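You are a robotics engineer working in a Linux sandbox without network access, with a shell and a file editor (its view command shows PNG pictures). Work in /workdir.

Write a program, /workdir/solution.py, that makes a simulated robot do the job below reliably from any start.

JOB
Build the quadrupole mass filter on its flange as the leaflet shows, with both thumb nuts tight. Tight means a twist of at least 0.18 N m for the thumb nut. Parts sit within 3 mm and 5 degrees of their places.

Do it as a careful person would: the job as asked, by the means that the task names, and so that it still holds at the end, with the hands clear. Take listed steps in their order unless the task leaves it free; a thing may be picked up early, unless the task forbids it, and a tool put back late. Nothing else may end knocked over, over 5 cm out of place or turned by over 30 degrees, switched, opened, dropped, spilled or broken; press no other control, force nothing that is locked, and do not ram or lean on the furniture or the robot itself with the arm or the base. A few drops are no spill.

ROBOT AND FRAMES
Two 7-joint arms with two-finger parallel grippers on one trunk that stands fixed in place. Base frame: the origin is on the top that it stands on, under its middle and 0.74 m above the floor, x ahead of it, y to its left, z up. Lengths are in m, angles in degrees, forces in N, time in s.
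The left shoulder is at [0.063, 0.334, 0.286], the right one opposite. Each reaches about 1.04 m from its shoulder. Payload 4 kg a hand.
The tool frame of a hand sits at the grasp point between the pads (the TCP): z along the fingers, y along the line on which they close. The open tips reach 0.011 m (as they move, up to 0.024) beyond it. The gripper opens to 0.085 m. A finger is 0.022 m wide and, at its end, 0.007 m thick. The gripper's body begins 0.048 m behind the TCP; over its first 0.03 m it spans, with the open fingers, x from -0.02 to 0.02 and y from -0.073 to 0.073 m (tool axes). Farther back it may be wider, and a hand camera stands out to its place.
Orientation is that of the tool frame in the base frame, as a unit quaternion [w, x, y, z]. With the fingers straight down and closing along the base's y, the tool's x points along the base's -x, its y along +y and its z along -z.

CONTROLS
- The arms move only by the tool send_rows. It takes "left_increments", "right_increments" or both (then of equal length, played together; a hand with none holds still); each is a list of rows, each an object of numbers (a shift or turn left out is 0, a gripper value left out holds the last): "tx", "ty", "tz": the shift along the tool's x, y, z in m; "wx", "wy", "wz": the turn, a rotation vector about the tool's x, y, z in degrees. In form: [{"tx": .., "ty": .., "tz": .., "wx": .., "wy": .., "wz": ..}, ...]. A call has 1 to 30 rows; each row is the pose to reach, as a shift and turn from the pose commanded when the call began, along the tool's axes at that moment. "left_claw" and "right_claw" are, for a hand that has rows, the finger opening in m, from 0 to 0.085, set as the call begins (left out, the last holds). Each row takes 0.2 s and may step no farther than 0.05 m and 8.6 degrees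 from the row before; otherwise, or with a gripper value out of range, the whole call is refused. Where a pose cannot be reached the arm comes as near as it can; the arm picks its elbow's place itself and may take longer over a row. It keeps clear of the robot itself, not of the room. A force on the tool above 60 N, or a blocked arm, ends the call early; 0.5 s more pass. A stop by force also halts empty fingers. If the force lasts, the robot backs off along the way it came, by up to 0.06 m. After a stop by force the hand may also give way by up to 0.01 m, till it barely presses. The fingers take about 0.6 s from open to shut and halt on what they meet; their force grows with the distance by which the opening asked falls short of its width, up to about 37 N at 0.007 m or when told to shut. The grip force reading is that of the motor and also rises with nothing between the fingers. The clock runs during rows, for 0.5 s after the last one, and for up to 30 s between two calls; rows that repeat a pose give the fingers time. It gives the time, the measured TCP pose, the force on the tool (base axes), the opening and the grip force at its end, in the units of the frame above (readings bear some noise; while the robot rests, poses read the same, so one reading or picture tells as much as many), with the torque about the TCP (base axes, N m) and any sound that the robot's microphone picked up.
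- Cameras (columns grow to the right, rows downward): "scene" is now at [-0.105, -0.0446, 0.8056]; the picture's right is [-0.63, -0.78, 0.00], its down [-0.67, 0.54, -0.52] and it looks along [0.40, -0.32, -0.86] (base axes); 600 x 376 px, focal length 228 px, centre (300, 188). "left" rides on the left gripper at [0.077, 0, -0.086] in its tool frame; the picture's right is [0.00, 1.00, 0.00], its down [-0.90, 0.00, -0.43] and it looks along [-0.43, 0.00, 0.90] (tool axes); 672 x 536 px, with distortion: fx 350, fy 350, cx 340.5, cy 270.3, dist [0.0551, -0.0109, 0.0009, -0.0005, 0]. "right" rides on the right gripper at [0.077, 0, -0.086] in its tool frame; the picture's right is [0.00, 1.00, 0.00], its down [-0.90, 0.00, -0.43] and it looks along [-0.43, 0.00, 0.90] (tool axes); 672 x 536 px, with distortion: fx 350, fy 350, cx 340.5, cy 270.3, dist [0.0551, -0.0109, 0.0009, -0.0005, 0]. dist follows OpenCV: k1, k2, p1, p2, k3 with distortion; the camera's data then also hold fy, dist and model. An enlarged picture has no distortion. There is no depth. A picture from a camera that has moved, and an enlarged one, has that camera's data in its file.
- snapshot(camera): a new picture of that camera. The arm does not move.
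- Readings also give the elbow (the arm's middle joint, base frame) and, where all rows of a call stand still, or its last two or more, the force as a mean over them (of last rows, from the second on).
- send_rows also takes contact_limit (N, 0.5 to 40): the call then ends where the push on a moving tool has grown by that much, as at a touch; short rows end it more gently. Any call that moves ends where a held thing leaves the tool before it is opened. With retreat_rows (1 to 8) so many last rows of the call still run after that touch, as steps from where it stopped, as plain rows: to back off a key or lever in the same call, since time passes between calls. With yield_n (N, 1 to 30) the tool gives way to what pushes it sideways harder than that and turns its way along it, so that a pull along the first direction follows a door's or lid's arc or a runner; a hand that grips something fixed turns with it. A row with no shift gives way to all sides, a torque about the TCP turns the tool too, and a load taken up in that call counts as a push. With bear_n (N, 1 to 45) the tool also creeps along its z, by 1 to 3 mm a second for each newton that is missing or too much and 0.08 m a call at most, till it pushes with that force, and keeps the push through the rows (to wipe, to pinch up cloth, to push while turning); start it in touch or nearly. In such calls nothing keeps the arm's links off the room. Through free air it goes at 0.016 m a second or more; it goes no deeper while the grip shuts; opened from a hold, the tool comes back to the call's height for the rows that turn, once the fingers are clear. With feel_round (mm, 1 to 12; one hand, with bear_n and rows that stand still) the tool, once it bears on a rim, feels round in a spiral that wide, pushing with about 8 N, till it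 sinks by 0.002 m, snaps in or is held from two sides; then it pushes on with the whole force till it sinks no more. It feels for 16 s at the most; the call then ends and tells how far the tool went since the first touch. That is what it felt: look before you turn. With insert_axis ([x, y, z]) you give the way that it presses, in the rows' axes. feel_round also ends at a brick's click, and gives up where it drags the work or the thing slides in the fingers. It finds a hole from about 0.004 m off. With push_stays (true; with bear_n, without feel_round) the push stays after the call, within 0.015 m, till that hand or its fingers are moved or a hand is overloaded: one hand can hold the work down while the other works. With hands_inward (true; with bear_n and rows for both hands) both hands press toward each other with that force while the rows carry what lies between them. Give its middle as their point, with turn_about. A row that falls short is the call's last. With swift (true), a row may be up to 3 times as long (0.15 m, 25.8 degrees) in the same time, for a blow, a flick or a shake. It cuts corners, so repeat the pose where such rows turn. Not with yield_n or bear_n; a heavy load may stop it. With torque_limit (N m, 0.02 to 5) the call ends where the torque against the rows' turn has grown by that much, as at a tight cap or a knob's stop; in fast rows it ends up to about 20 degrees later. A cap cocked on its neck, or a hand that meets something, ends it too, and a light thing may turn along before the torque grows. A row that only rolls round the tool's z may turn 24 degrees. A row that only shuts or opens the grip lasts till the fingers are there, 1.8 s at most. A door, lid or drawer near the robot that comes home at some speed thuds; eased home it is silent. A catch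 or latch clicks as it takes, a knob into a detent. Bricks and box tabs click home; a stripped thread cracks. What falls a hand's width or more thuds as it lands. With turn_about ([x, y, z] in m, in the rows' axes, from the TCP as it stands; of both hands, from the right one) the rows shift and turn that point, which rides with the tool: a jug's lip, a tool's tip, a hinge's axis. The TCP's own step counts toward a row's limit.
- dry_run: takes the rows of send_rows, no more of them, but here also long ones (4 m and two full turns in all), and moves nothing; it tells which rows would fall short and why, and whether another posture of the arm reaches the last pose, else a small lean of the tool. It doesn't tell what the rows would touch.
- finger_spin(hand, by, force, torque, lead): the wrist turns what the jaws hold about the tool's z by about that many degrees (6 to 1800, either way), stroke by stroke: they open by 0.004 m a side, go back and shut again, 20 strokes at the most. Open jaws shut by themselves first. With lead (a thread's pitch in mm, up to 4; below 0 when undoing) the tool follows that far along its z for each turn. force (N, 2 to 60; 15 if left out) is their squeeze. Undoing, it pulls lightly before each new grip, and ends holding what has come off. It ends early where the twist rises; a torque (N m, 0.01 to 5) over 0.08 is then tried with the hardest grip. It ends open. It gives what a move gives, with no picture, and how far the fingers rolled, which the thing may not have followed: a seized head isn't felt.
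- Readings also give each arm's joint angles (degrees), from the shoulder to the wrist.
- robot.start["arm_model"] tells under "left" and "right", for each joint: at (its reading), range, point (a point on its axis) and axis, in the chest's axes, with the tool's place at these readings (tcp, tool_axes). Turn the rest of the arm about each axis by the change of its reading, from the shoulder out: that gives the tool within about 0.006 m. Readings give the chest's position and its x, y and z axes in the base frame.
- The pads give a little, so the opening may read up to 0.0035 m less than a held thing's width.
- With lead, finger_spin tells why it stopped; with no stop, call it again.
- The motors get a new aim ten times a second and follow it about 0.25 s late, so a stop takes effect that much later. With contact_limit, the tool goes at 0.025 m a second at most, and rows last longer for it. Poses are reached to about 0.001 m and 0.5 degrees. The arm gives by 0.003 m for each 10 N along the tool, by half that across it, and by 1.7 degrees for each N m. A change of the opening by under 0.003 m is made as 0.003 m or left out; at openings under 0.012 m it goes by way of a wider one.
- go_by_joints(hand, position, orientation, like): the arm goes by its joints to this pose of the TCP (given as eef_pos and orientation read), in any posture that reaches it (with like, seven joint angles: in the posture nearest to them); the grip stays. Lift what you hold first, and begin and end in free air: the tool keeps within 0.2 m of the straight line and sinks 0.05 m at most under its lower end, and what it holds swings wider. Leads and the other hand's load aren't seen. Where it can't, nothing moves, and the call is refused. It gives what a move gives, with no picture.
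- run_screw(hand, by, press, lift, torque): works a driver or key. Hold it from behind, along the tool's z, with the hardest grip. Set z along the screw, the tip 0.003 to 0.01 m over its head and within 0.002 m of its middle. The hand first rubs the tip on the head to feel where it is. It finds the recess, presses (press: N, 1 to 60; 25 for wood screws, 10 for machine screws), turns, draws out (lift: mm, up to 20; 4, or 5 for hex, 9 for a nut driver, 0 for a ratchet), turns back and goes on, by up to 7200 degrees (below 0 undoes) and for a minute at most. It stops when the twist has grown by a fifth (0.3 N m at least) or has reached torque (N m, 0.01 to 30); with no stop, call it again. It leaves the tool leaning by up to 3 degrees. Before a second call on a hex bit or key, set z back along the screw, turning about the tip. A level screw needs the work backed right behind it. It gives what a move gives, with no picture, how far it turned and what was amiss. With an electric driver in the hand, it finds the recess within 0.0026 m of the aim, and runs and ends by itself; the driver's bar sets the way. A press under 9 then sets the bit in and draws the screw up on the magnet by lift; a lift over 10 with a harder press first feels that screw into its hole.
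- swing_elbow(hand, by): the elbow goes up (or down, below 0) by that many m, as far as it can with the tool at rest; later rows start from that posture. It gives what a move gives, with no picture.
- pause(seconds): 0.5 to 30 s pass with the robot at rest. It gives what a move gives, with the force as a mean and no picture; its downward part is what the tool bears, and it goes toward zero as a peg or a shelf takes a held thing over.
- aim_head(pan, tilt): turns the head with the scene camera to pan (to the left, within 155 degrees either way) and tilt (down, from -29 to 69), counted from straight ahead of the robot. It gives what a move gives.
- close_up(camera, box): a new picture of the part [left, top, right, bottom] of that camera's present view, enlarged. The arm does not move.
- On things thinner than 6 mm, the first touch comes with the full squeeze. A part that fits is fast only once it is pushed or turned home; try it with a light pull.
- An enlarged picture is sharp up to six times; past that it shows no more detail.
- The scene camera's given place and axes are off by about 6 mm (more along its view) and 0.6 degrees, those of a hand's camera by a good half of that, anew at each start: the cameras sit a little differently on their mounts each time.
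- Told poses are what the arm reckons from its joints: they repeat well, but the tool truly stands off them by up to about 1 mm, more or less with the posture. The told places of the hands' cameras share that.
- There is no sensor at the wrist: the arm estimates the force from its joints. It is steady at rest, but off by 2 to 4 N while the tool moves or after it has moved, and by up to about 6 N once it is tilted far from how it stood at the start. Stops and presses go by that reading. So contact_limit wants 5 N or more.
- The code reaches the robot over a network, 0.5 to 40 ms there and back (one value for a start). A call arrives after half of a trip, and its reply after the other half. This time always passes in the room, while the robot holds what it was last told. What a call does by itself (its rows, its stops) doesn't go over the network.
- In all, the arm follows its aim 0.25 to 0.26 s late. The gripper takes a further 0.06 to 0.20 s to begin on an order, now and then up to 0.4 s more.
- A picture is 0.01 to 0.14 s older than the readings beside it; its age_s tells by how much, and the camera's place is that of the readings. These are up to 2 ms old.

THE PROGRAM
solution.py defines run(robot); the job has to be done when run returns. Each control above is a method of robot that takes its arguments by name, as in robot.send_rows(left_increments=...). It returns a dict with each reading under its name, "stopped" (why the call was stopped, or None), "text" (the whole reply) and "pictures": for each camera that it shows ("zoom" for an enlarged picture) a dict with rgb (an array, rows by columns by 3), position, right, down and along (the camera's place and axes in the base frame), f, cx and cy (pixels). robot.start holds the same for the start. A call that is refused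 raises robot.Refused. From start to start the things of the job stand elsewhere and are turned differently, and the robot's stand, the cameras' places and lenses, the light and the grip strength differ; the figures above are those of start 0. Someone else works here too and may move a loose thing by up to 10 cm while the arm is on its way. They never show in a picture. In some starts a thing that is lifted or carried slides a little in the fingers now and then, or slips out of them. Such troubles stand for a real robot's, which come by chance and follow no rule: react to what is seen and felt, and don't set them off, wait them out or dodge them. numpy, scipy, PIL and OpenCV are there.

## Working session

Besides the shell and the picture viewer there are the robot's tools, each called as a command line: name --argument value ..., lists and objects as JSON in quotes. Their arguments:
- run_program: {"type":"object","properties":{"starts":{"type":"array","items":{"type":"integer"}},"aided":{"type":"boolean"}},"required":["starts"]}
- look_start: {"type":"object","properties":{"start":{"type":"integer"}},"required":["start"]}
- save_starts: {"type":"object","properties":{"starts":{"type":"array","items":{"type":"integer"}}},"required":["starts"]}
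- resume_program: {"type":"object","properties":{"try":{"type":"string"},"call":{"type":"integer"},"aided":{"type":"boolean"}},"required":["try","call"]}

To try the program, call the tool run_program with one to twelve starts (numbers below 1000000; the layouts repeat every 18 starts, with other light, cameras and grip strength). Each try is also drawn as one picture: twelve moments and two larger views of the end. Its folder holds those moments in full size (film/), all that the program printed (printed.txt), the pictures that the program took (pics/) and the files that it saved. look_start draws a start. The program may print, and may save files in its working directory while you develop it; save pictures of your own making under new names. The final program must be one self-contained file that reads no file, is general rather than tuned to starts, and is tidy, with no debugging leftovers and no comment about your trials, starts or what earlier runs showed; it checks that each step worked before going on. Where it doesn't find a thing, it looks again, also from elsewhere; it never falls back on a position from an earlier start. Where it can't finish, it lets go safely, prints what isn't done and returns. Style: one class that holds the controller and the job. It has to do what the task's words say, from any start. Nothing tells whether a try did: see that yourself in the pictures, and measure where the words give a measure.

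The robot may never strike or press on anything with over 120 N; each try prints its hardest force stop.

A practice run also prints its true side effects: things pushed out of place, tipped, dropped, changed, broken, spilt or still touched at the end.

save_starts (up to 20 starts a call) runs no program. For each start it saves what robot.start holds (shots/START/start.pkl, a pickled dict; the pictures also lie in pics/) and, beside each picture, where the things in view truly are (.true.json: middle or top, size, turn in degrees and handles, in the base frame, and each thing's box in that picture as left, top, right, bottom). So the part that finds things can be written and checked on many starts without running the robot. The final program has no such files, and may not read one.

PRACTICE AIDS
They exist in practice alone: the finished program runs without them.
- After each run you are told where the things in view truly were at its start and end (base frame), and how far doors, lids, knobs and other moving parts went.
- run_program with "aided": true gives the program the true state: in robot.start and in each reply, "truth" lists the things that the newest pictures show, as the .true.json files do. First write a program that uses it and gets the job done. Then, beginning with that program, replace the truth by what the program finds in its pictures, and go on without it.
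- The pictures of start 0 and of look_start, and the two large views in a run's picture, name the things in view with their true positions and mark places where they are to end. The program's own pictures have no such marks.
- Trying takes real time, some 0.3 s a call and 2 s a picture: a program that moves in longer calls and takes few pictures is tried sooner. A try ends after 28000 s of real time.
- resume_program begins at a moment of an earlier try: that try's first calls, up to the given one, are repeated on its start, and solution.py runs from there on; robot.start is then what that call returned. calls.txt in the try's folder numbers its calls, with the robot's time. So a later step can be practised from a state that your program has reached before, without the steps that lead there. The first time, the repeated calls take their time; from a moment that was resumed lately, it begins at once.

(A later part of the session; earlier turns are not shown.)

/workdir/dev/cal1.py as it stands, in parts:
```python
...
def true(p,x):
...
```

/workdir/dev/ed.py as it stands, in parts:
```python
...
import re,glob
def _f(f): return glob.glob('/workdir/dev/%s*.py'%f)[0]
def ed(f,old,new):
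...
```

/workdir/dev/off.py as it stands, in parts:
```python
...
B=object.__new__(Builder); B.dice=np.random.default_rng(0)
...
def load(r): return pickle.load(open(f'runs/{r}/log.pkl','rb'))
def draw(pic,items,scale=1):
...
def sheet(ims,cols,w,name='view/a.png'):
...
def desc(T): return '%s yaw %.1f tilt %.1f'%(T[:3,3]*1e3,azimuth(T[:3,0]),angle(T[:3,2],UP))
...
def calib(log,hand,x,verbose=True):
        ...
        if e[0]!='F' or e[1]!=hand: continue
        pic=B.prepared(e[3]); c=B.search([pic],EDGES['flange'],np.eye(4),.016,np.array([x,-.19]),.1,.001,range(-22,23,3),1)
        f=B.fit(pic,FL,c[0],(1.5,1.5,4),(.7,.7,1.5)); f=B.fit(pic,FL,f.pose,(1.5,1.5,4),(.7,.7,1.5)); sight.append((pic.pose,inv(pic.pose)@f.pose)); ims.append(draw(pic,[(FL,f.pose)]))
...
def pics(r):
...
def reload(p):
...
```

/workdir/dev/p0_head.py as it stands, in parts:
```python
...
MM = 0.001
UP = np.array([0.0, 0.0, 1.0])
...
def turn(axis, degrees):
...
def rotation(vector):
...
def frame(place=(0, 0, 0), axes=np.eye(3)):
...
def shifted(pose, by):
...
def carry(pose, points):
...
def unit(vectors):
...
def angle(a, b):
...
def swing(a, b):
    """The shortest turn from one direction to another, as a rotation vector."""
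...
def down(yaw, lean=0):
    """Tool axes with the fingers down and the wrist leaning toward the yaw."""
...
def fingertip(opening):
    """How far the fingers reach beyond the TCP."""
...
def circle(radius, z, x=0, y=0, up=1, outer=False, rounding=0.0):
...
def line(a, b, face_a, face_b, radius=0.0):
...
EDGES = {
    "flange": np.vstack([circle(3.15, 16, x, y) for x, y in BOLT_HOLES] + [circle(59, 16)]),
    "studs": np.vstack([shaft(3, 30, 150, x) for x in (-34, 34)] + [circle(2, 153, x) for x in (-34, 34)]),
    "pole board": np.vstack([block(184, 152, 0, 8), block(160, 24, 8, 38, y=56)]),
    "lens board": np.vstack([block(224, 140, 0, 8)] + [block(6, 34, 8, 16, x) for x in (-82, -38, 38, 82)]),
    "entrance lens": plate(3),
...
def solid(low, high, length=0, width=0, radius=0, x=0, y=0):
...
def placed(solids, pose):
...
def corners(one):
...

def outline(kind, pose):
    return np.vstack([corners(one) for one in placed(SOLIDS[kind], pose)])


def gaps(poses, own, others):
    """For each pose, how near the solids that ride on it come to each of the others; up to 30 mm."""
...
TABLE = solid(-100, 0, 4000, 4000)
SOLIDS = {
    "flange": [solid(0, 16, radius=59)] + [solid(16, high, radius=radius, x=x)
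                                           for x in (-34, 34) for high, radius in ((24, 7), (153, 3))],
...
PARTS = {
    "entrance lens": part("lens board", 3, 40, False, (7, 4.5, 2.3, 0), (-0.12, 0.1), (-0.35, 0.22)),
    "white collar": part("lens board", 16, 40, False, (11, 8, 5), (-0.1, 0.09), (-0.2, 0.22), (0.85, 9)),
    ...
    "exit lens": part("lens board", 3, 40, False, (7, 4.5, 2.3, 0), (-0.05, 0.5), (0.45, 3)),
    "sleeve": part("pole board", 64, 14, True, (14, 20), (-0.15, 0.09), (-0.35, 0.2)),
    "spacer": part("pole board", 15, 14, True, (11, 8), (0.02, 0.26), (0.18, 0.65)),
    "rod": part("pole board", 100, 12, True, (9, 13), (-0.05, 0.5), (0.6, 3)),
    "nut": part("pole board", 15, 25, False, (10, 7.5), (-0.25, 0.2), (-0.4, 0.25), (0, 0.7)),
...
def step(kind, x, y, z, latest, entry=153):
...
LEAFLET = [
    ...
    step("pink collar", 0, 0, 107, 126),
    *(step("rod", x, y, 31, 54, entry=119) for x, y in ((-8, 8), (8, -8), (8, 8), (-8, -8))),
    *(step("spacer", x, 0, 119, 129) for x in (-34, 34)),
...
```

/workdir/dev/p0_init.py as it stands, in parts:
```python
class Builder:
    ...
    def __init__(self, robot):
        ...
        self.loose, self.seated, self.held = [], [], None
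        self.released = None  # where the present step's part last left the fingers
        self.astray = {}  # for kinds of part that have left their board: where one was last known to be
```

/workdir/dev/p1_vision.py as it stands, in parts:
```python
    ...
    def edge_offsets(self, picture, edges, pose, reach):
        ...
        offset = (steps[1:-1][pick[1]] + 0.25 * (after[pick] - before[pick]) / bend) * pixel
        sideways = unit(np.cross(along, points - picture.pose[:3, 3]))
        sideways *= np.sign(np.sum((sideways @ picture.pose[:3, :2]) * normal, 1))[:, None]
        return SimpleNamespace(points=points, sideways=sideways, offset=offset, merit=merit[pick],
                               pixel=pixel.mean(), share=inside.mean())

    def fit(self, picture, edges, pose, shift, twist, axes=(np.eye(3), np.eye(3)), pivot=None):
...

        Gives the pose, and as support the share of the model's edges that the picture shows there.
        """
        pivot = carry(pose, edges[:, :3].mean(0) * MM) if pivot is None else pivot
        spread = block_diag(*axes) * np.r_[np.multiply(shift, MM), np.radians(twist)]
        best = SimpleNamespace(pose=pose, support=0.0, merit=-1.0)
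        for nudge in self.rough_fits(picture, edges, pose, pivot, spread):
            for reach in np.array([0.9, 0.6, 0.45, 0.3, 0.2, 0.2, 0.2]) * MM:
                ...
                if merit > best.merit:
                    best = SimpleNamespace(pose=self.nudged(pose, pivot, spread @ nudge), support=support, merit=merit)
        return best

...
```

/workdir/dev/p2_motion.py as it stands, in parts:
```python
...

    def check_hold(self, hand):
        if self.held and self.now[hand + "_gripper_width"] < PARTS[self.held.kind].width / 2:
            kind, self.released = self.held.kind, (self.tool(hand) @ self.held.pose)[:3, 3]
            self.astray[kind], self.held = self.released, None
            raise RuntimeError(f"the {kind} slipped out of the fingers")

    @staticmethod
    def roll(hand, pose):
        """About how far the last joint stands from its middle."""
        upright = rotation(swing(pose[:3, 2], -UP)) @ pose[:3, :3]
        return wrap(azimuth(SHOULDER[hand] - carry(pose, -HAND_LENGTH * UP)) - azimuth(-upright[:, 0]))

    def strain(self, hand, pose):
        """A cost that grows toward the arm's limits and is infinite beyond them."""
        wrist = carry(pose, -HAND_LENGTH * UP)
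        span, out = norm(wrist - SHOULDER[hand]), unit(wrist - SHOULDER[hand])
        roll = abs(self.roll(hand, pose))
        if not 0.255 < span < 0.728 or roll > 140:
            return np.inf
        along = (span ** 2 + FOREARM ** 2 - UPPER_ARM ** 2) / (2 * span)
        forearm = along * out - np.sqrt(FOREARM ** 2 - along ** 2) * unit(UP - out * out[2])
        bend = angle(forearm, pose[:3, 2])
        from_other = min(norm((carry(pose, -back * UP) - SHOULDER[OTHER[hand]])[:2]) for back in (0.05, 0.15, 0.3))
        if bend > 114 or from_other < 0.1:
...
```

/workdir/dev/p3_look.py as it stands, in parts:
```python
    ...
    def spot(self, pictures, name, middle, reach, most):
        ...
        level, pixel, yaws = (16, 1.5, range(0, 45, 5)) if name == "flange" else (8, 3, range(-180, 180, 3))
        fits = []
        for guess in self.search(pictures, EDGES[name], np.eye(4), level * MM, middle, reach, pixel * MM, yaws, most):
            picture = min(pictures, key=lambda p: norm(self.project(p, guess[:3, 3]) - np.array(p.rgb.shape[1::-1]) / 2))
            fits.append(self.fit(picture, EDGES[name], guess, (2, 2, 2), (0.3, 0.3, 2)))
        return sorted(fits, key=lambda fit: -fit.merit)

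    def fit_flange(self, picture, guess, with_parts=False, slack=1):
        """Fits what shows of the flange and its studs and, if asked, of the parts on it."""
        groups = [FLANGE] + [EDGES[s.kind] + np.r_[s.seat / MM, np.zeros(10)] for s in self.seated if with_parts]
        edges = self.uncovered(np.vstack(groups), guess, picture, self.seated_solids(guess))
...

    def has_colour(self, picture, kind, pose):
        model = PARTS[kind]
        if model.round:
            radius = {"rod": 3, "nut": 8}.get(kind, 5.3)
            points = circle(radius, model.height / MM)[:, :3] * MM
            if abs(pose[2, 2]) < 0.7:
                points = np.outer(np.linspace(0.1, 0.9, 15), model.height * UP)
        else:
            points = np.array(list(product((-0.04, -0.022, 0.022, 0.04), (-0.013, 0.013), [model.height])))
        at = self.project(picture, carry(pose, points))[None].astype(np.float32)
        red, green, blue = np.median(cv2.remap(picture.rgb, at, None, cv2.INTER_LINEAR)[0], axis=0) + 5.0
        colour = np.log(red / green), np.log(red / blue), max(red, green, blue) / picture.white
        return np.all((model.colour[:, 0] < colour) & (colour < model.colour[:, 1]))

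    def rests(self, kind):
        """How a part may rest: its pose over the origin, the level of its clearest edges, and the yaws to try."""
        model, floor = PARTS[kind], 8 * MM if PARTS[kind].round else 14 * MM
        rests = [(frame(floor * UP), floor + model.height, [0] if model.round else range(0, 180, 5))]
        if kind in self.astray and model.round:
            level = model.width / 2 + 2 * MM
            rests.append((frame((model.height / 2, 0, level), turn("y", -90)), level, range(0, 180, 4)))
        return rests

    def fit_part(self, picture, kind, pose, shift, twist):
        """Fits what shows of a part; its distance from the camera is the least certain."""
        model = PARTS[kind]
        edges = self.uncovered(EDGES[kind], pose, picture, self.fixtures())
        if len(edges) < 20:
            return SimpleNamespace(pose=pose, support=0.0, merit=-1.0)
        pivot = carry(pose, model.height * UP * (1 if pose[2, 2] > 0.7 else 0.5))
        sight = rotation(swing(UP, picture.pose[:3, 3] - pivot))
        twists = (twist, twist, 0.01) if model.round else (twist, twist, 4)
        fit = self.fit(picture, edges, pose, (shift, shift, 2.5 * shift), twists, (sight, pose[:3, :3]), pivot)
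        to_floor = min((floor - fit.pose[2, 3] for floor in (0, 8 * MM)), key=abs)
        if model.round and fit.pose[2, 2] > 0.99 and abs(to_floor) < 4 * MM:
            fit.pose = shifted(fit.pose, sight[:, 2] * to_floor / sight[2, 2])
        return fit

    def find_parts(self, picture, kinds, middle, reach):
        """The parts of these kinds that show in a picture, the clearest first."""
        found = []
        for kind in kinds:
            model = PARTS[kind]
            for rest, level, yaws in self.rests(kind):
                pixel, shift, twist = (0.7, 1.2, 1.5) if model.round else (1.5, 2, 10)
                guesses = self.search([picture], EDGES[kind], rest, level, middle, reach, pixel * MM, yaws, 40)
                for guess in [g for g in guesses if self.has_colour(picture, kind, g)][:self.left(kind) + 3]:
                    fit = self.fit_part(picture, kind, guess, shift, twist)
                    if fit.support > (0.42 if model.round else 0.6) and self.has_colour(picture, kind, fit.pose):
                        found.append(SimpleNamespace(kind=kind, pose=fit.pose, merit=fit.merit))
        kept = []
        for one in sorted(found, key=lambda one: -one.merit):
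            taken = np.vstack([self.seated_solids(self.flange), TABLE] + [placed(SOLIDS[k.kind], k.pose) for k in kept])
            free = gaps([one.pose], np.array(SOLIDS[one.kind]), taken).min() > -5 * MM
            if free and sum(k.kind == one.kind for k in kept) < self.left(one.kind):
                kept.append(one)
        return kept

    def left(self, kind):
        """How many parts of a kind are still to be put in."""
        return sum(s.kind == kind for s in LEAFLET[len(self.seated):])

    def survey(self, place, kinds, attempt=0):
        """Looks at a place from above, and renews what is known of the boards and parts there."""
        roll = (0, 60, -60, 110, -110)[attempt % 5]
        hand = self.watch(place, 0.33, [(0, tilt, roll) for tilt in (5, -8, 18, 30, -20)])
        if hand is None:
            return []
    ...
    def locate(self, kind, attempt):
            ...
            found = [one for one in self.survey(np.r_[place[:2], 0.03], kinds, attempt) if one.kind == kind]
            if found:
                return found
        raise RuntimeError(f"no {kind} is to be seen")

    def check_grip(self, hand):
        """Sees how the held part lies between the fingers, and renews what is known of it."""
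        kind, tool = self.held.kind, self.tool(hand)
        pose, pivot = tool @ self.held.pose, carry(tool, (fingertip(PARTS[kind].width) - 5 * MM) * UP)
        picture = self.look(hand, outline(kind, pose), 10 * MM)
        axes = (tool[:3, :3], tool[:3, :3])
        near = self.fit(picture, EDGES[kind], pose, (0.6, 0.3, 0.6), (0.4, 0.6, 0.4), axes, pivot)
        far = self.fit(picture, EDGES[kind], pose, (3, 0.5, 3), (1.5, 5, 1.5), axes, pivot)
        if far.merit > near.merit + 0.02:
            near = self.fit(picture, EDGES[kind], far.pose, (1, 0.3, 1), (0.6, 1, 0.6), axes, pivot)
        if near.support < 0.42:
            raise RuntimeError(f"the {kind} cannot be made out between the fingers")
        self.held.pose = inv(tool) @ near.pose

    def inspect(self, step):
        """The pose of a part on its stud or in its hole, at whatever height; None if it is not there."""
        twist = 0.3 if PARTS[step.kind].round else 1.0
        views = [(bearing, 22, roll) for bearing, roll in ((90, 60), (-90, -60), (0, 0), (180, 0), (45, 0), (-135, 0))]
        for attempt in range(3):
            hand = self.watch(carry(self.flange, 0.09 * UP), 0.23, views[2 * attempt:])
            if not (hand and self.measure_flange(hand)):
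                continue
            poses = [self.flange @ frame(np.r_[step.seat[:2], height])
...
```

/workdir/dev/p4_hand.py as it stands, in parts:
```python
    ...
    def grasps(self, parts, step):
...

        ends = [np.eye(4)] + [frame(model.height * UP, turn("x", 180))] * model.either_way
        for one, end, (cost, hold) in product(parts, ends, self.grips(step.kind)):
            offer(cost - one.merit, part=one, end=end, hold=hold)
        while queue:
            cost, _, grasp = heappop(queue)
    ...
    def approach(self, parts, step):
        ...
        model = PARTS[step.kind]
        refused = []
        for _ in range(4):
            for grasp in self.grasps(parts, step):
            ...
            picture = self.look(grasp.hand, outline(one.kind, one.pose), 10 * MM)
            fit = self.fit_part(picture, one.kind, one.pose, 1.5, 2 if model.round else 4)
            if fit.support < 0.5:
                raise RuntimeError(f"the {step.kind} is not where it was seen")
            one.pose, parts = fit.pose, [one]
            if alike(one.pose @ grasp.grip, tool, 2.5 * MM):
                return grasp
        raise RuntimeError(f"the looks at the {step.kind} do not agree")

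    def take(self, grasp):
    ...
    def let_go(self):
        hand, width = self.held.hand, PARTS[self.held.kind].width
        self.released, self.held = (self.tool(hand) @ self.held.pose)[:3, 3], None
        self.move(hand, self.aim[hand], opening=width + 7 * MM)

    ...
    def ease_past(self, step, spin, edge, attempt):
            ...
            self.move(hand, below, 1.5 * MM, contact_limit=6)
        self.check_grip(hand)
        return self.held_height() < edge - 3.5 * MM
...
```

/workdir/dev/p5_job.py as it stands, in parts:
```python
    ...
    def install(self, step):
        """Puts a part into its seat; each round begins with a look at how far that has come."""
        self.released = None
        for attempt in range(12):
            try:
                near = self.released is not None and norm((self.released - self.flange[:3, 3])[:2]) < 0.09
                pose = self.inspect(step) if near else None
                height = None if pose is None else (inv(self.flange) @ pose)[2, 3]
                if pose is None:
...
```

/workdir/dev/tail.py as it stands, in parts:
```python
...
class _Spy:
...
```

```bash
cd /workdir; python3 - <<'E'
import sys; sys.path.insert(0,'/workdir/dev'); from ed import *
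# evidence
ed('p1','''        sideways = unit(np.cross(along, points - picture.pose[:3, 3]))
        sideways *= np.sign(np.sum((sideways @ picture.pose[:3, :2]) * normal, 1))[:, None]
        return SimpleNamespace(points=points, sideways=sideways, offset=offset, merit=merit[pick],
                               pixel=pixel.mean(), share=inside.mean())''',
'''        sideways = np.cross(along, unit(points - picture.pose[:3, 3]))
        sideways *= np.sign(np.sum((sideways @ picture.pose[:3, :2]) * normal, 1))[:, None]
        return SimpleNamespace(points=points, sideways=unit(sideways), length=norm(sideways, axis=1), offset=offset,
                               merit=merit[pick], pixel=pixel.mean(), share=inside.mean())''')
ed('p1','''        Gives the pose, and as support the share of the model's edges that the picture shows there.
''','''        Gives the pose; as support, the share of the model's edges that the picture shows there; and as evidence,
        how far those that show outweigh those that do not.
''')
ed('p1','''best = SimpleNamespace(pose=pose, support=0.0, merit=-1.0)
        for nudge''','''best = SimpleNamespace(pose=pose, support=0.0, merit=-1.0, evidence=0.0)
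        for nudge''')
ed('p1','''                    best = SimpleNamespace(pose=self.nudged(pose, pivot, spread @ nudge), support=support, merit=merit)
''','''                    best = SimpleNamespace(pose=self.nudged(pose, pivot, spread @ nudge), support=support, merit=merit,
                                           evidence=(met - 0.35) @ seen.length)
''')
ed('p1','''        pivot = carry(pose, edges[:, :3].mean(0) * MM) if pivot is None else pivot
        spread = block_diag(*axes) * np.r_[np.multiply(shift, MM), np.radians(twist)]
        best = SimpleNamespace(pose=pose, support=0.0, merit=-1.0, evidence=0.0)
''','''        best = SimpleNamespace(pose=pose, support=0.0, merit=-1.0, evidence=0.0)
        if len(edges) < 20:
            return best
        pivot = carry(pose, edges[:, :3].mean(0) * MM) if pivot is None else pivot
        spread = block_diag(*axes) * np.r_[np.multiply(shift, MM), np.radians(twist)]
''')
ed('p0_head','''def outline(kind, pose):''','''def flipped(kind, pose):
    return pose @ frame(PARTS[kind].height * UP, turn("x", 180))


def middle_of(kind, pose):
    return carry(pose, PARTS[kind].height / 2 * UP)


def outline(kind, pose):''')
ed('p0_head','"rod": part("pole board", 100, 12, True, (9, 13),','"rod": part("pole board", 100, 12, True, (9, 13, 32, 44),')
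ed('p0_head','"sleeve": part("pole board", 64, 14, True, (14, 20),','"sleeve": part("pole board", 64, 14, True, (14, 20, 28),')
ed('p0_head','"entrance lens": part("lens board", 3, 40, False,','"entrance lens": part("lens board", 3, 40, True,')
ed('p0_head','step("rod", x, y, 31, 54, entry=119)','step("rod", x, y, 31, 98, entry=119)')
sub('p3','has_colour','''    def has_colour(self, picture, kind, pose):
        model = PARTS[kind]
        pose = flipped(kind, pose) if pose[2, 2] < 0 else pose
        if not model.round:
            points = np.array(list(product((-0.04, -0.022, 0.022, 0.04), (-0.013, 0.013), [model.height])))
        elif pose[2, 2] > 0.7:
            points = circle({"rod": 3, "nut": 9}.get(kind, 5.3), model.height / MM)[:, :3] * MM
        else:
            points = np.outer(np.linspace(0.1, 0.9, 15), model.height * UP)
        at = self.project(picture, carry(pose, points))[None].astype(np.float32)
        red, green, blue = np.median(cv2.remap(picture.rgb, at, None, cv2.INTER_LINEAR)[0], axis=0) + 5.0
        colour = np.log(red / green), np.log(red / blue), max(red, green, blue) / picture.white
        return np.all((model.colour[:, 0] < colour) & (colour < model.colour[:, 1]))

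    def grounded(self, picture, kind, pose, within):
        """A cylinder that stands or lies, slid along the line of sight onto the top that is under it."""
        model, middle, upright = PARTS[kind], middle_of(kind, pose), abs(pose[2, 2])
        if not model.round or 0.06 < upright < 0.99:
            return pose
        fixtures = self.fixtures()
        under = gaps([frame(middle * (1, 1, 0))], solid(0, 200)[None], fixtures)[0] < 0
        tops = list(fixtures[under, 2] + fixtures[under, 14]) or [0.0]
        lowest = middle[2] - (model.height if upright > 0.5 else model.width) / 2
        rise, sight = min((top - lowest for top in tops), key=abs), middle - picture.pose[:3, 3]
        return shifted(pose, sight * rise / sight[2]) if abs(rise) < within else pose
''')
sub('p3','rests','''    def rests(self, kind, place):
        """How a part may rest near a place: its pose over the origin, its clearest edges' level, and yaws to try."""
        model = PARTS[kind]
        floors, rests = [8 * MM if model.round else 14 * MM], []
        if kind in self.astray and norm((place - self.flange[:3, 3])[:2]) < 0.15:
            floors += [s.seat[2] + PARTS[s.kind].height for s in self.seated if not PARTS[s.kind].round][-1:]
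        for floor in floors:
            rests.append((frame(floor * UP), floor + model.height, [0] if model.round else range(0, 180, 5)))
            if kind in self.astray and model.round:
                level = floor + model.width / 2
                rests.append((frame((model.height / 2, 0, level), turn("y", -90)), level, range(0, 180, 4)))
        return rests
''')
sub('p3','fit_part','''    def fit_part(self, picture, kind, pose, shift, twist):
        """Fits what shows of a part; its distance from the camera is the least certain."""
        model, upright = PARTS[kind], abs(pose[2, 2]) > 0.7
        pivot = middle_of(kind, pose) + upright * np.sign(pose[2, 2]) * pose[:3, 2] * model.height / 2
        sight = rotation(swing(UP, picture.pose[:3, 3] - pivot))
        shifts, twists = (shift, shift, 2.5 * shift), (twist, twist, 0.01 if model.round else 4)
        fits = []
        for way in [pose] + [flipped(kind, pose)] * (kind in self.astray and not model.either_way):
            edges = self.uncovered(EDGES[kind], way, picture, self.fixtures())
            if not upright:
                way = self.fit(picture, edges, way, (shift, shift, model.height / MM / 12), (5, 5, 0.01),
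                               (way[:3, :3], way[:3, :3]), pivot).pose
            fits.append(self.fit(picture, edges, way, shifts, twists, (sight, way[:3, :3]), pivot))
        fit = max(fits, key=lambda fit: fit.evidence)
        fit.pose = self.grounded(picture, kind, fit.pose, 5 * MM)
        return fit
''')
sub('p3','find_parts','''    def find_parts(self, picture, kinds, middle, reach):
        """The parts of these kinds that show in a picture; where two fits overlap, the better founded one."""
        found = []
        for kind in kinds:
            model = PARTS[kind]
            pixel, shift, twist, least = (0.7, 1.2, 1.5, 0.42) if model.round else (1.5, 2, 10, 0.55)
            for rest, level, yaws in self.rests(kind, middle):
                guesses = self.search([picture], EDGES[kind], rest, level, middle, reach, pixel * MM, yaws, 40)
                for guess in [g for g in guesses if self.has_colour(picture, kind, g)][:self.left(kind) + 3]:
                    if kind in self.astray:
                        guess = self.grounded(picture, kind, guess, 10 * MM)
                    fit = self.fit_part(picture, kind, guess, shift, twist)
                    if fit.support > least and self.has_colour(picture, kind, fit.pose):
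                        found.append(SimpleNamespace(kind=kind, **vars(fit)))
        kept, taken = [], np.vstack([TABLE, self.seated_solids(self.flange)])
        for one in sorted(found, key=lambda one: -one.evidence):
            free = gaps([one.pose], np.array(SOLIDS[one.kind]), taken).min() > -5 * MM
            if free and sum(other.kind == one.kind for other in kept) < self.left(one.kind) and not any(
                    self.overlays(picture, one, other) for other in kept):
                kept.append(one)
                taken = np.vstack([taken, placed(SOLIDS[one.kind], one.pose)])
        return kept

    def overlays(self, picture, one, other):
        """Whether a part's highest face shows just where another part does."""
        eye, top = picture.pose[:3, 3], max((pose[:3, 3] for pose in (one.pose, flipped(one.kind, one.pose))),
                                            key=lambda point: point[2])
        return not self.in_sight(top[None] + 0.2 * unit(top - eye), eye, placed(SOLIDS[other.kind], other.pose))[0]
''')
sub('p3','check_grip','''    def check_grip(self, hand):
        """Sees how the held part lies between the fingers, and renews what is known of it."""
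        kind, tool = self.held.kind, self.tool(hand)
        pose, pivot = tool @ self.held.pose, carry(tool, (fingertip(PARTS[kind].width) - 5 * MM) * UP)

        def fit(guess, slide, swivel):
            return self.fit(picture, EDGES[kind], guess, (slide, 0.3 + slide / 15, slide),
                            (min(swivel, 1.5), swivel, min(swivel, 1.5)), (tool[:3, :3], tool[:3, :3]), pivot)

        picture = self.look(hand, outline(kind, pose), 10 * MM)
        best, far = fit(pose, 0.6, 0.5), fit(pose, 3, 5)
        if far.merit > best.merit + 0.02:
            best = fit(far.pose, 1, 0.8)
        if best.support < 0.55:
            picture = self.look(hand, outline(kind, pose), 35 * MM)
            for degrees in range(-40, 41, 8):
                guess = self.nudged(pose, pivot, np.r_[0, 0, 0, np.radians(degrees) * tool[:3, 1]])
                best = max(best, fit(fit(guess, 6, 4).pose, 1, 0.8), key=lambda fit: fit.merit)
        if best.support < 0.42:
            raise RuntimeError(f"the {kind} cannot be made out between the fingers")
        self.held.pose = inv(tool) @ best.pose
''')
ed('p3','''            fits = []
            for pose in poses:
                edges = self.uncovered(EDGES[step.kind], pose, picture, self.seated_solids(self.flange))
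                fits.append(self.fit(picture, edges, pose, (0.4, 0.4, 1.2), (twist, twist, twist / 2)))
                if fits[-1].support > 0.7:
                    break
            best = max(fits, key=lambda fit: fit.merit)
            if best.support > 0.48:
                return best.pose''','''            fits = []
            for pose in poses:
                edges = self.uncovered(upper, pose, picture, self.seated_solids(self.flange))
                fits.append(self.fit(picture, edges, pose, (0.8, 0.8, 1.2), (twist, twist, twist / 2)))
                if fits[-1].support > 0.7:
                    break
            best = max(fits, key=lambda fit: fit.merit)
            if best.support > (0.38 if self.has_colour(picture, step.kind, best.pose) else 0.55):
                return best.pose''')
ed('p3','''        twist = 0.3 if PARTS[step.kind].round else 1.0
''','''        twist = 0.3 if PARTS[step.kind].round else 1.0
        upper = EDGES[step.kind][EDGES[step.kind][:, 2] > PARTS[step.kind].height / MM - 20]
''')
ed('p3','''            if found:
                return found
''','''            if found:
                if number and kind in self.astray:
                    self.astray[kind] = found[0].pose[:3, 3]
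                return found
''')
sub('p4','grips','''    @staticmethod
    def grips(kind):
        """Ways to hold a part: a cost, and the tool's pose in the part's frame."""
        model = PARTS[kind]
        axis = np.outer(np.arange(2 * MM, model.height - 1.5 * MM, 0.5 * MM), UP)
        offsets = (0, 2, -2, 4.5, -4.5, 7, -7) if model.round else (0, 12, -12, 33, -33)
        for lean, offset, (rank, depth) in product((0, 12, -12, 24, -24, 36, -36, 48, -48), offsets,
                                                   enumerate(model.depths)):
            axes, tip = down(0, lean), np.array([offset * MM, 0, model.height - depth])
            cost = 0.4 * rank + abs(lean) / (30 if lean > 0 else 16) + abs(offset) / (3 if model.round else 25)
            if model.round:
                x, _, z = ((axis - tip) @ axes).T
                bite = 0.5 * np.sum((np.abs(x) < 10 * MM) & (z < -MM))
                cost += 8 / bite - 1 if bite > 3 and bite < np.inf else np.inf
            if cost < np.inf and (depth > 0 or abs(lean) > 30):
                yield cost, frame(tip - axes[:, 2] * fingertip(model.width), axes)
''')
ed('p4','''cost += 8 / bite - 1 if bite > 3 and bite < np.inf else np.inf''','''cost += 6 / min(bite, 8) if bite > 3 else np.inf''')
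ed('p4','''        ends = [np.eye(4)] + [frame(model.height * UP, turn("x", 180))] * model.either_way
        for one, end, (cost, hold) in product(parts, ends, self.grips(step.kind)):
            offer(cost - one.merit, part=one, end=end, hold=hold)
''','''        ends = [np.eye(4)] + [flipped(step.kind, np.eye(4))] * model.either_way
        for one, end, (cost, hold) in product(parts, ends, self.grips(step.kind)):
            lever = abs(carry(hold, fingertip(model.width) * UP)[2] - model.height / 2) * norm(one.pose[:2, 2])
            if (one.pose @ end)[2, 2] > -0.3:
                offer(cost + 120 * lever - one.merit, part=one, end=end, hold=hold)
''')
ed('p4','''            if fit.support < 0.5:
                raise RuntimeError(f"the {step.kind} is not where it was seen")
            one.pose, parts = fit.pose, [one]
''','''            if fit.support < 0.5:
                parts = [other for other in parts if other is not one]
                if not parts:
                    raise RuntimeError(f"the {step.kind} is not where it was seen")
                continue
            one.pose, parts = fit.pose, [one]
''')
ed('p4','''        refused = []
        for _ in range(4):''','''        refused = []
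        for _ in range(6):''')
ed('p5','''        self.released = None
        for attempt in range(12):
            try:
                near = self.released is not None and norm((self.released - self.flange[:3, 3])[:2]) < 0.09
                pose = self.inspect(step) if near else None
''','''        self.released = []
        for attempt in range(16):
            try:
                near = any(norm((place - self.flange[:3, 3])[:2]) < 0.09 for place in self.released)
                pose = self.inspect(step) if near else None
''')
ed('p2','''            kind, self.released = self.held.kind, (self.tool(hand) @ self.held.pose)[:3, 3]
            self.astray[kind], self.held = self.released, None
''','''            kind = self.held.kind
            self.astray[kind] = self.part_with()
''')
ed('p2','''    def check_hold(self, hand):''','''    def part_with(self):
        """Notes that the held part leaves the fingers, and gives the place."""
        self.released.append(middle_of(self.held.kind, self.tool(self.held.hand) @ self.held.pose))
        self.held = None
        return self.released[-1]

    def check_hold(self, hand):''')
ed('p4','''        self.released, self.held = (self.tool(hand) @ self.held.pose)[:3, 3], None
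''','''        self.part_with()
''')
ed('p0_init','''        self.released = None  # where the present step's part last left the fingers''','''        self.released = []  # where parts have left the fingers in the present step''')
E
cat > /tmp/g.py <<'E'
import sys; sys.path.insert(0,'dev')
from off import *
P=pics('021_start2'); K=['sleeve','spacer','rod','nut']
for n in (74,77,80,82,84,86,88,98):
    pic=reload(P[n]); t=time.time(); F=B.find_parts(pic,[k for k in K if B.left(k)],B.astray['rod']*(1,1,0),.18)
    tr=[x['centre'] for x in P[n]['truth'] if x['name']=='pole rod' and x['centre'][2]<.07 and x['centre'][0]<.56]
    print(n,'%.1fs'%(time.time()-t),tr,'; '.join('%s %s t%.0f s%.2f e%.0f'%(o.kind[:4],(middle_of(o.kind,o.pose)*1e3).round(),angle(o.pose[:3,2],UP),o.support,o.evidence) for o in F if o.pose[0,3]<.58))
    if n in (77,98):
        B.loose=F; B.parked={'left'}; t=time.time(); g=next(B.grasps([o for o in F if o.kind=='rod'],LEAFLET[7]),None)
        print('   ',time.time()-t,g and (g.hand,desc(g.part.pose@g.grip),carry(g.hold,UP*fingertip(.012))*1e3,g.hold[0,2],g.opening, B.placings(g.hand,LEAFLET[7],g.hold)[0][::2]))
P=pics('021_start3')
for n in range(len(P)-1):
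    st=P[n+1]['state']
    if st['loose'] and st['seated'] in (2,5,8,9,12) and not st['held'] and P[n]['pose'][2,3]>.33 and P[n]['pose'][0,3]>.55:
        pic=reload(P[n+1]); B.parked={'left'}; s=LEAFLET[st['seated']]; t=time.time(); g=next(B.grasps([o for o in B.loose if o.kind==s.kind],s),None)
        print(s.kind,'%.1f'%(time.time()-t),carry(g.hold,UP*fingertip(PARTS[s.kind].width))*1e3,g.hold[0,2],g.opening,B.placings(g.hand,s,g.hold)[0][2])
E
python3 /tmp/g.py
```

```text
74 3.2s [[0.513, -0.2, 0.05]] rod [ 515. -200.   50.] t2 s0.78 e11
77 4.4s [[0.495, -0.148, 0.006]] rod [ 499. -148.    6.] t90 s0.51 e17
    3.7868402004241943 ('right', '[ 491.97 -126.96   26.09] yaw 108.7 tilt 138.0', array([ 2.,  0., 56.]), np.float64(-0.7431448254773942), 0.024, (np.float64(1.859073694840315), np.float64(0.084)))
80 4.3s [[0.495, -0.145, 0.006]] rod [ 496. -144.    6.] t87 s0.45 e12
82 4.8s [[0.495, -0.145, 0.006]] rod [ 498. -143.    6.] t87 s0.58 e23; spac [509. -55.  16.] t0 s0.52 e13
84 4.1s [[0.495, -0.145, 0.006]] rod [ 496. -144.    6.] t91 s0.49 e16; spac [509. -55.  16.] t0 s0.46 e9
86 4.2s [[0.495, -0.145, 0.006]] 
88 4.0s [[0.495, -0.145, 0.006]] rod [ 497. -140.    6.] t89 s0.57 e17
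98 4.2s [[0.513, -0.221, 0.006]] rod [ 502. -228.  125.] t90 s0.51 e14
    0.8291959762573242 ('right', '[ 501.68 -201.96  138.88] yaw 91.0 tilt 125.6', array([ 0.,  0., 56.]), np.float64(-0.587785252292473), 0.024, (np.float64(1.7954631229229143), np.float64(0.097)))
sleeve 0.1 [ 0.  0. 50.] 0.0 0.026000000000000002 0.044000000000000004
rod 0.1 [ 0.  0. 91.] 0.0 0.024 0.034
rod 0.4 [ 0.  0. 91.] -0.20791169081775931 0.024 0.048
spacer 1.1 [0. 0. 4.] 0.0 0.026000000000000002 0.12000000000000001
nut 0.1 [0. 0. 5.] 0.0 0.037000000000000005 0.1403
```

```bash
cd /workdir; cat > /tmp/g.py <<'E'
import sys; sys.path.insert(0,'dev')
from off import *
P=pics('021_start2'); ims=[]
for n in (86,98,80):
    pic=reload(P[n]); rest,level,yaws=B.rests('rod',np.array([.7,0,0]))[1]
    G=[g for g in B.search([pic],EDGES['rod'],rest,level,B.astray['rod']*(1,1,0),.18,.0007,yaws,40) if B.has_colour(pic,'rod',g)][:5]
    it=[]
    for g in G:
        f=B.fit_part(pic,'rod',B.grounded(pic,'rod',g,.01),1.2,1.5); print(n,(middle_of('rod',g)*1e3).round(),(middle_of('rod',f.pose)*1e3).round(),'%.0f s%.2f e%.0f'%(angle(f.pose[:3,2],UP),f.support,f.evidence),B.has_colour(pic,'rod',f.pose)); it.append((EDGES['rod'],f.pose))
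    im=draw(pic,it[:1],2); u=(B.project(pic,middle_of('rod',it[0][1]))*2).astype(int); ims.append(im[max(u[1]-280,0):u[1]+280,max(u[0]-280,0):u[0]+280])
sheet(ims,3,560)
E
python3 /tmp/g.py
```

```text
86 [ 495. -144.   14.] [ 498. -145.    6.] 89 s0.38 e4 True
86 [ 498. -144.   14.] [ 498. -145.    6.] 90 s0.37 e3 True
86 [ 492. -134.   14.] [ 497. -145.    6.] 89 s0.40 e5 True
98 [ 516. -220.   14.] [ 517. -218.    6.] 90 s0.47 e11 True
98 [ 512. -220.   14.] [ 513. -218.    6.] 89 s0.40 e6 True
98 [ 508. -223.   14.] [ 511. -222.    6.] 89 s0.30 e-2 False
98 [ 515. -188.   14.] [ 517. -221.    6.] 89 s0.47 e10 True
80 [ 495. -143.   14.] [ 495. -144.    6.] 87 s0.39 e5 True
80 [ 497. -142.   14.] [ 496. -144.    6.] 87 s0.46 e12 True
80 [ 492. -133.   14.] [ 496. -144.    6.] 87 s0.46 e12 True
80 [ 488. -123.   14.] [ 496. -144.    6.] 87 s0.45 e12 True
```

View /workdir/view/a.png

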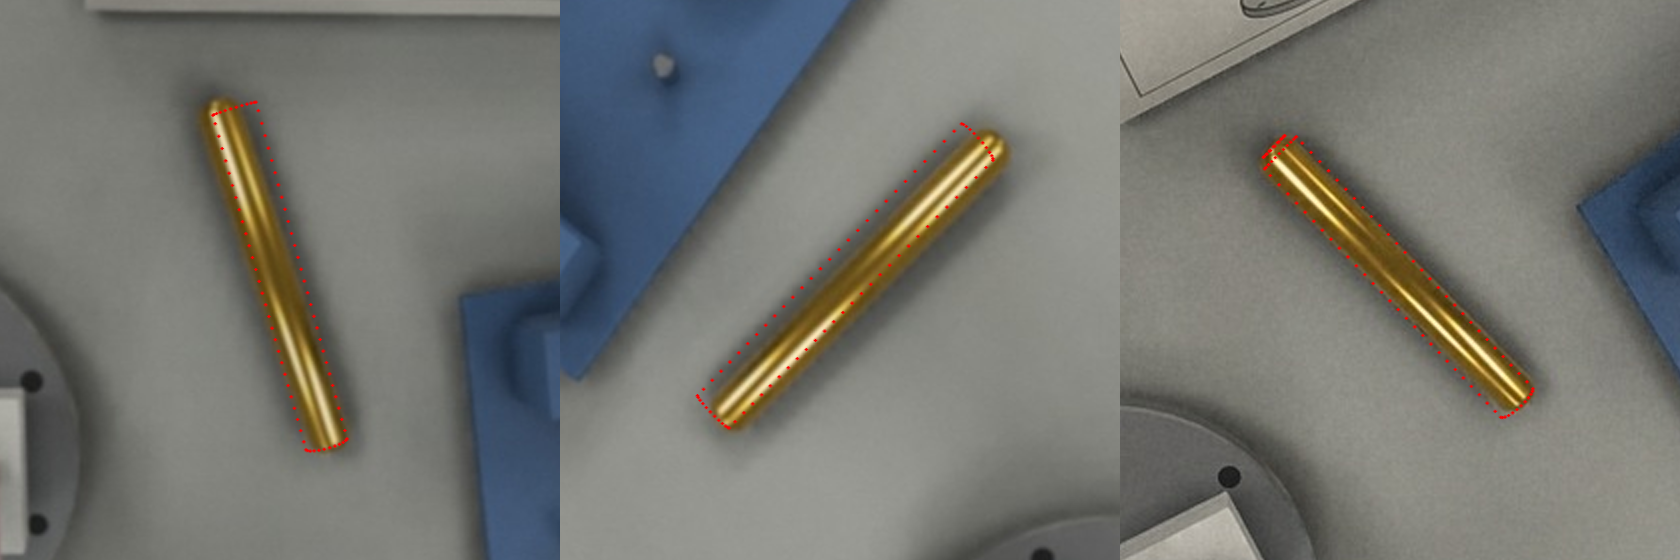

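```bash
cd /workdir; python3 - <<'E'
import sys; sys.path.insert(0,'/workdir/dev'); from ed import *
sub('p1','prepared','''    @staticmethod
    def with_edges(picture, log):
        """The picture with the edges of an image of its log brightness."""
        smooth = cv2.GaussianBlur(log, (0, 0), 1.0)
        gradient = [cv2.Sobel(smooth, -1, *order, scale=1 / 8) for order in ((1, 0), (0, 1))]
        grain = max(0.004, 2.5 * float(np.median(norm(gradient[0], axis=2))))
        return SimpleNamespace(**{**vars(picture), "log": log, "gradient": gradient, "grain": grain, "fields": {}})

    def prepared(self, shot, mount=np.eye(4), hidden=()):
        """A picture with what the fits need; hidden lists the solids that block its view."""
        axes = Rotation.from_matrix(np.column_stack([shot["right"], shot["down"], shot["along"]])).as_matrix()
        picture = SimpleNamespace(rgb=shot["rgb"], f=shot["f"], centre=np.array([shot["cx"], shot["cy"]]) - 0.5,
                                  pose=frame(shot["position"], axes) @ mount, white=np.percentile(shot["rgb"], 70))
        clear = np.pad(np.ones(np.subtract(picture.rgb.shape[:2], 2), np.uint8), 1)
        for one in hidden:
            cv2.fillConvexPoly(clear, cv2.convexHull(self.project(picture, corners(one)).astype(np.int32)), 0)
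        picture.margin = cv2.distanceTransform(clear, cv2.DIST_L2, 3)
        return self.with_edges(picture, np.log(np.asarray(picture.rgb, np.float32) + 30))

    def golden(self, picture):
        """The picture with only the outlines of what is golden, without gleams and shadows."""
        gold = cv2.GaussianBlur(picture.log[..., 0] - picture.log[..., 2], (0, 0), 0.7)
        gold = np.clip(gold - np.percentile(gold, 60), 0.06, 0.4)
        gleam = int(4 * MM * picture.f / picture.pose[2, 3]) | 1
        return self.with_edges(picture, np.dstack([cv2.morphologyEx(gold, cv2.MORPH_CLOSE, np.ones((gleam, gleam)))] * 3))
''')
ed('p3','''                guesses = self.search([picture], EDGES[kind], rest, level, middle, reach, pixel * MM, yaws, 40)
                for guess in [g for g in guesses if self.has_colour(picture, kind, g)][:self.left(kind) + 3]:
                    if kind in self.astray:
                        guess = self.grounded(picture, kind, guess, 10 * MM)
                    fit = self.fit_part(picture, kind, guess, shift, twist)
''','''                shown = self.golden(picture) if kind == "rod" and rest[2, 2] < 0.7 else picture
                guesses = [self.grounded(picture, kind, guess, 10 * MM * (kind in self.astray)) for guess
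                           in self.search([shown], EDGES[kind], rest, level, middle, reach, pixel * MM, yaws, 40)
                           if self.has_colour(picture, kind, guess) and abs(self.drop(kind, guess)) < 40 * MM]
                for guess in guesses[:self.left(kind) + 3]:
                    fit = self.fit_part(shown, kind, guess, shift, twist)
''')
sub('p3','grounded','''    def drop(self, kind, pose):
        """How far a part's lowest point is above the nearest of the tops that lie under its middle."""
        model, middle, fixtures = PARTS[kind], middle_of(kind, pose), self.fixtures()
        under = gaps([frame(middle * (1, 1, 0))], solid(0, 200)[None], fixtures)[0] < 0
        tops = list(fixtures[under, 2] + fixtures[under, 14]) or [0.0]
        lowest = middle[2] - (model.height if abs(pose[2, 2]) > 0.7 else model.width) / 2
        return min((lowest - top for top in tops), key=abs)

    def grounded(self, picture, kind, pose, within):
        """A cylinder that stands or lies, slid along the line of sight onto the top that is under it."""
        drop, sight = self.drop(kind, pose), middle_of(kind, pose) - picture.pose[:3, 3]
        if PARTS[kind].round and not 0.06 < abs(pose[2, 2]) < 0.99 and abs(drop) < within:
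            return shifted(pose, -sight * drop / sight[2])
        return pose
''')
ed('p3','''        """How far a part's lowest point is above the nearest of the tops that lie under its middle."""''','''        """How far a part that stands or lies is above the nearest of the tops under its middle."""''')
E
cat > /tmp/g.py <<'E'
import sys; sys.path.insert(0,'dev')
from off import *
P=pics('021_start2'); K=['sleeve','spacer','rod','nut']
for n in (74,77,80,82,84,86,88,90,93,98):
    pic=reload(P[n]); t=time.time(); F=B.find_parts(pic,[k for k in K if B.left(k)],B.astray['rod']*(1,1,0),.18)
    tr=[x['centre'] for x in P[n]['truth'] if x['name']=='pole rod' and x['centre'][2]<.07 and x['centre'][0]<.56]
    print(n,'%.1fs'%(time.time()-t),tr,'; '.join('%s %s t%.0f s%.2f e%.0f'%(o.kind[:4],(middle_of(o.kind,o.pose)*1e3).round(),angle(o.pose[:3,2],UP),o.support,o.evidence) for o in F if o.pose[0,3]<.58))
for n in (79,92,95,100):
    pic=reload(P[n]); T=P[n]['fits'][-1][2]
    tr=np.array([x['centre'] for x in P[n]['truth'] if x['name']=='pole rod' and x['centre'][2]<.02][0])
    for p in (pic,B.golden(pic)):
        f=B.fit_part(p,'rod',shifted(T,(.001,.003,0)),1.5,2); print(n,(middle_of('rod',f.pose)-tr)*1e3,'%.1f s%.2f'%(angle(f.pose[:3,2],UP),f.support),end=' | ')
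    print()
E
python3 /tmp/g.py
```

```text
74 1.6s [[0.513, -0.2, 0.05]] rod [ 515. -200.   50.] t2 s0.78 e11
77 1.9s [[0.495, -0.148, 0.006]] rod [ 495. -147.    6.] t90 s0.65 e29
80 1.8s [[0.495, -0.145, 0.006]] rod [ 495. -143.    6.] t90 s0.65 e27
82 1.8s [[0.495, -0.145, 0.006]] rod [ 495. -143.    6.] t91 s0.65 e28; spac [509. -55.  16.] t0 s0.52 e13
84 2.8s [[0.495, -0.145, 0.006]] rod [ 495. -143.    6.] t90 s0.63 e26; spac [509. -55.  16.] t0 s0.47 e10
86 3.3s [[0.495, -0.145, 0.006]] rod [ 495. -142.    6.] t90 s0.66 e26
88 3.3s [[0.495, -0.145, 0.006]] rod [ 494. -141.    6.] t90 s0.68 e28
90 3.5s [[0.495, -0.145, 0.006]] rod [ 495. -142.    6.] t90 s0.66 e27
93 3.6s [[0.499, -0.148, 0.006]] rod [ 499. -147.    6.] t91 s0.65 e29
98 3.3s [[0.513, -0.221, 0.006]] rod [ 513. -218.    6.] t90 s0.69 e29
79 [-0.68  2.5   0.  ] 90.3 s0.74 | 79 [ 1.   -2.82 -1.92] 82.8 s0.58 | 
92 [ 0.67 -0.74  0.  ] 90.2 s0.74 | 92 [-0.66  3.16 -2.27] 96.7 s0.55 | 
95 [ 0.88 -0.56  0.  ] 90.0 s0.76 | 95 [-0.34  2.97 -2.6 ] 97.0 s0.56 | 
100 [0.7 2.3 0. ] 90.0 s0.80 | 100 [ 0.63 -2.08 -1.8 ] 84.0 s0.53 | 
```

```bash
cd /workdir; cat > /tmp/l.py <<'E'
import sys,json; sys.path.insert(0,'dev')
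from off import *
E=np.vstack([line((-210,-96,0),(210,-96,0),UP,UP),line((-210,0,265),(210,0,265),UP,UP)]+[line((x,-96,0),(x,0,265),UP,UP) for x in (-210,210)]+[line((-210,96,0),(-210,0,265),UP,UP)])
ims=[]
for s in range(18):
    st=pickle.load(open(f'shots/{s}/start.pkl','rb')); pic=B.prepared(st['pictures']['scene'])
    tr=[t for f in glob.glob(f'shots/{s}/pics/*.true.json') for t in json.load(open(f))['things'] if 'leaflet' in t['name']]
    if tr: print(s,tr[0]['centre'],tr[0]['size'],tr[0]['yaw'],end='; ')
    if tr and len(ims)<4 and s%2==0: ims.append(draw(pic,[(E,frame(np.array(tr[0]['centre'])*(1,1,0),turn('z',tr[0]['yaw'])))],2)[:500,:700])
sheet(ims,4,420)
E
python3 /tmp/l.py
```

```text
0 [0.637, 0.151, 0.133] [0.42, 0.193, 0.265] -13.0; 1 [0.803, 0.1, 0.133] [0.42, 0.193, 0.265] 20.0; 2 [0.656, 0.02, 0.133] [0.42, 0.193, 0.265] -1.0; 3 [0.74, 0.044, 0.133] [0.42, 0.193, 0.265] 6.0; 4 [0.678, 0.034, 0.133] [0.42, 0.193, 0.265] 1.0; 6 [0.763, 0.096, 0.133] [0.42, 0.193, 0.265] 9.0; 9 [0.748, 0.06, 0.133] [0.42, 0.193, 0.265] 0.0; 10 [0.731, 0.042, 0.133] [0.42, 0.193, 0.265] 10.0; 11 [0.821, 0.062, 0.133] [0.42, 0.193, 0.265] -12.0; 12 [0.688, 0.069, 0.133] [0.42, 0.193, 0.265] 13.0; 14 [0.638, 0.095, 0.133] [0.42, 0.193, 0.265] -5.0; 15 [0.73, 0.024, 0.133] [0.42, 0.193, 0.265] -1.0; 16 [0.665, 0.054, 0.133] [0.42, 0.193, 0.265] -15.0; 17 [0.65, 0.094, 0.133] [0.42, 0.193, 0.265] 2.0; 
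```

View /workdir/view/a.png

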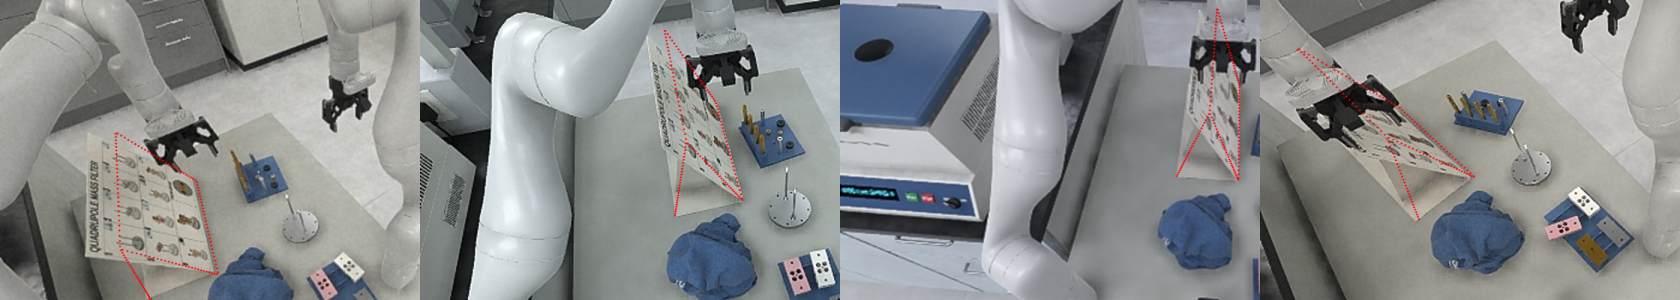

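```bash
cd /workdir; cat > /tmp/l.py <<'E'
import sys,json; sys.path.insert(0,'dev')
from off import *
def M(yt,yf=-96): return np.vstack([line((-210,yf,0),(210,yf,0),UP,UP),line((-210,yt,265),(210,yt,265),UP,UP)]+[line((x,yf,0),(x,yt,265),UP,UP) for x in (-210,210)])
it=[]
for s in range(18):
    st=pickle.load(open(f'shots/{s}/start.pkl','rb')); pic=B.prepared(st['pictures']['scene'])
    tr=[t for f in glob.glob(f'shots/{s}/pics/*.true.json') for t in json.load(open(f))['things'] if 'leaflet' in t['name']]
    if tr: it.append((s,pic,frame(np.array(tr[0]['centre'])*(1,1,0),turn('z',tr[0]['yaw']))))
for yt in range(20,100,8): print(yt,'%.2f'%np.mean([B.fit(p,M(yt),T,(5,5,3),(.4,.4,.6)).support for s,p,T in it]),end='; ')
ims=[]
for s,p,T in it[:8:2]:
    f=B.fit(p,M(52),T,(5,5,3),(.4,.4,.6)); im=draw(p,[(M(52),f.pose)],3); u=(B.project(p,carry(T,.13*UP))*3).astype(int); ims.append(im[max(u[1]-330,0):u[1]+330,max(u[0]-280,0):u[0]+280])
sheet(ims,4,420)
E
python3 /tmp/l.py
```

```text
20 0.39; 28 0.42; 36 0.45; 44 0.49; 52 0.56; 60 0.56; 68 0.44; 76 0.39; 84 0.32; 92 0.29; 
```

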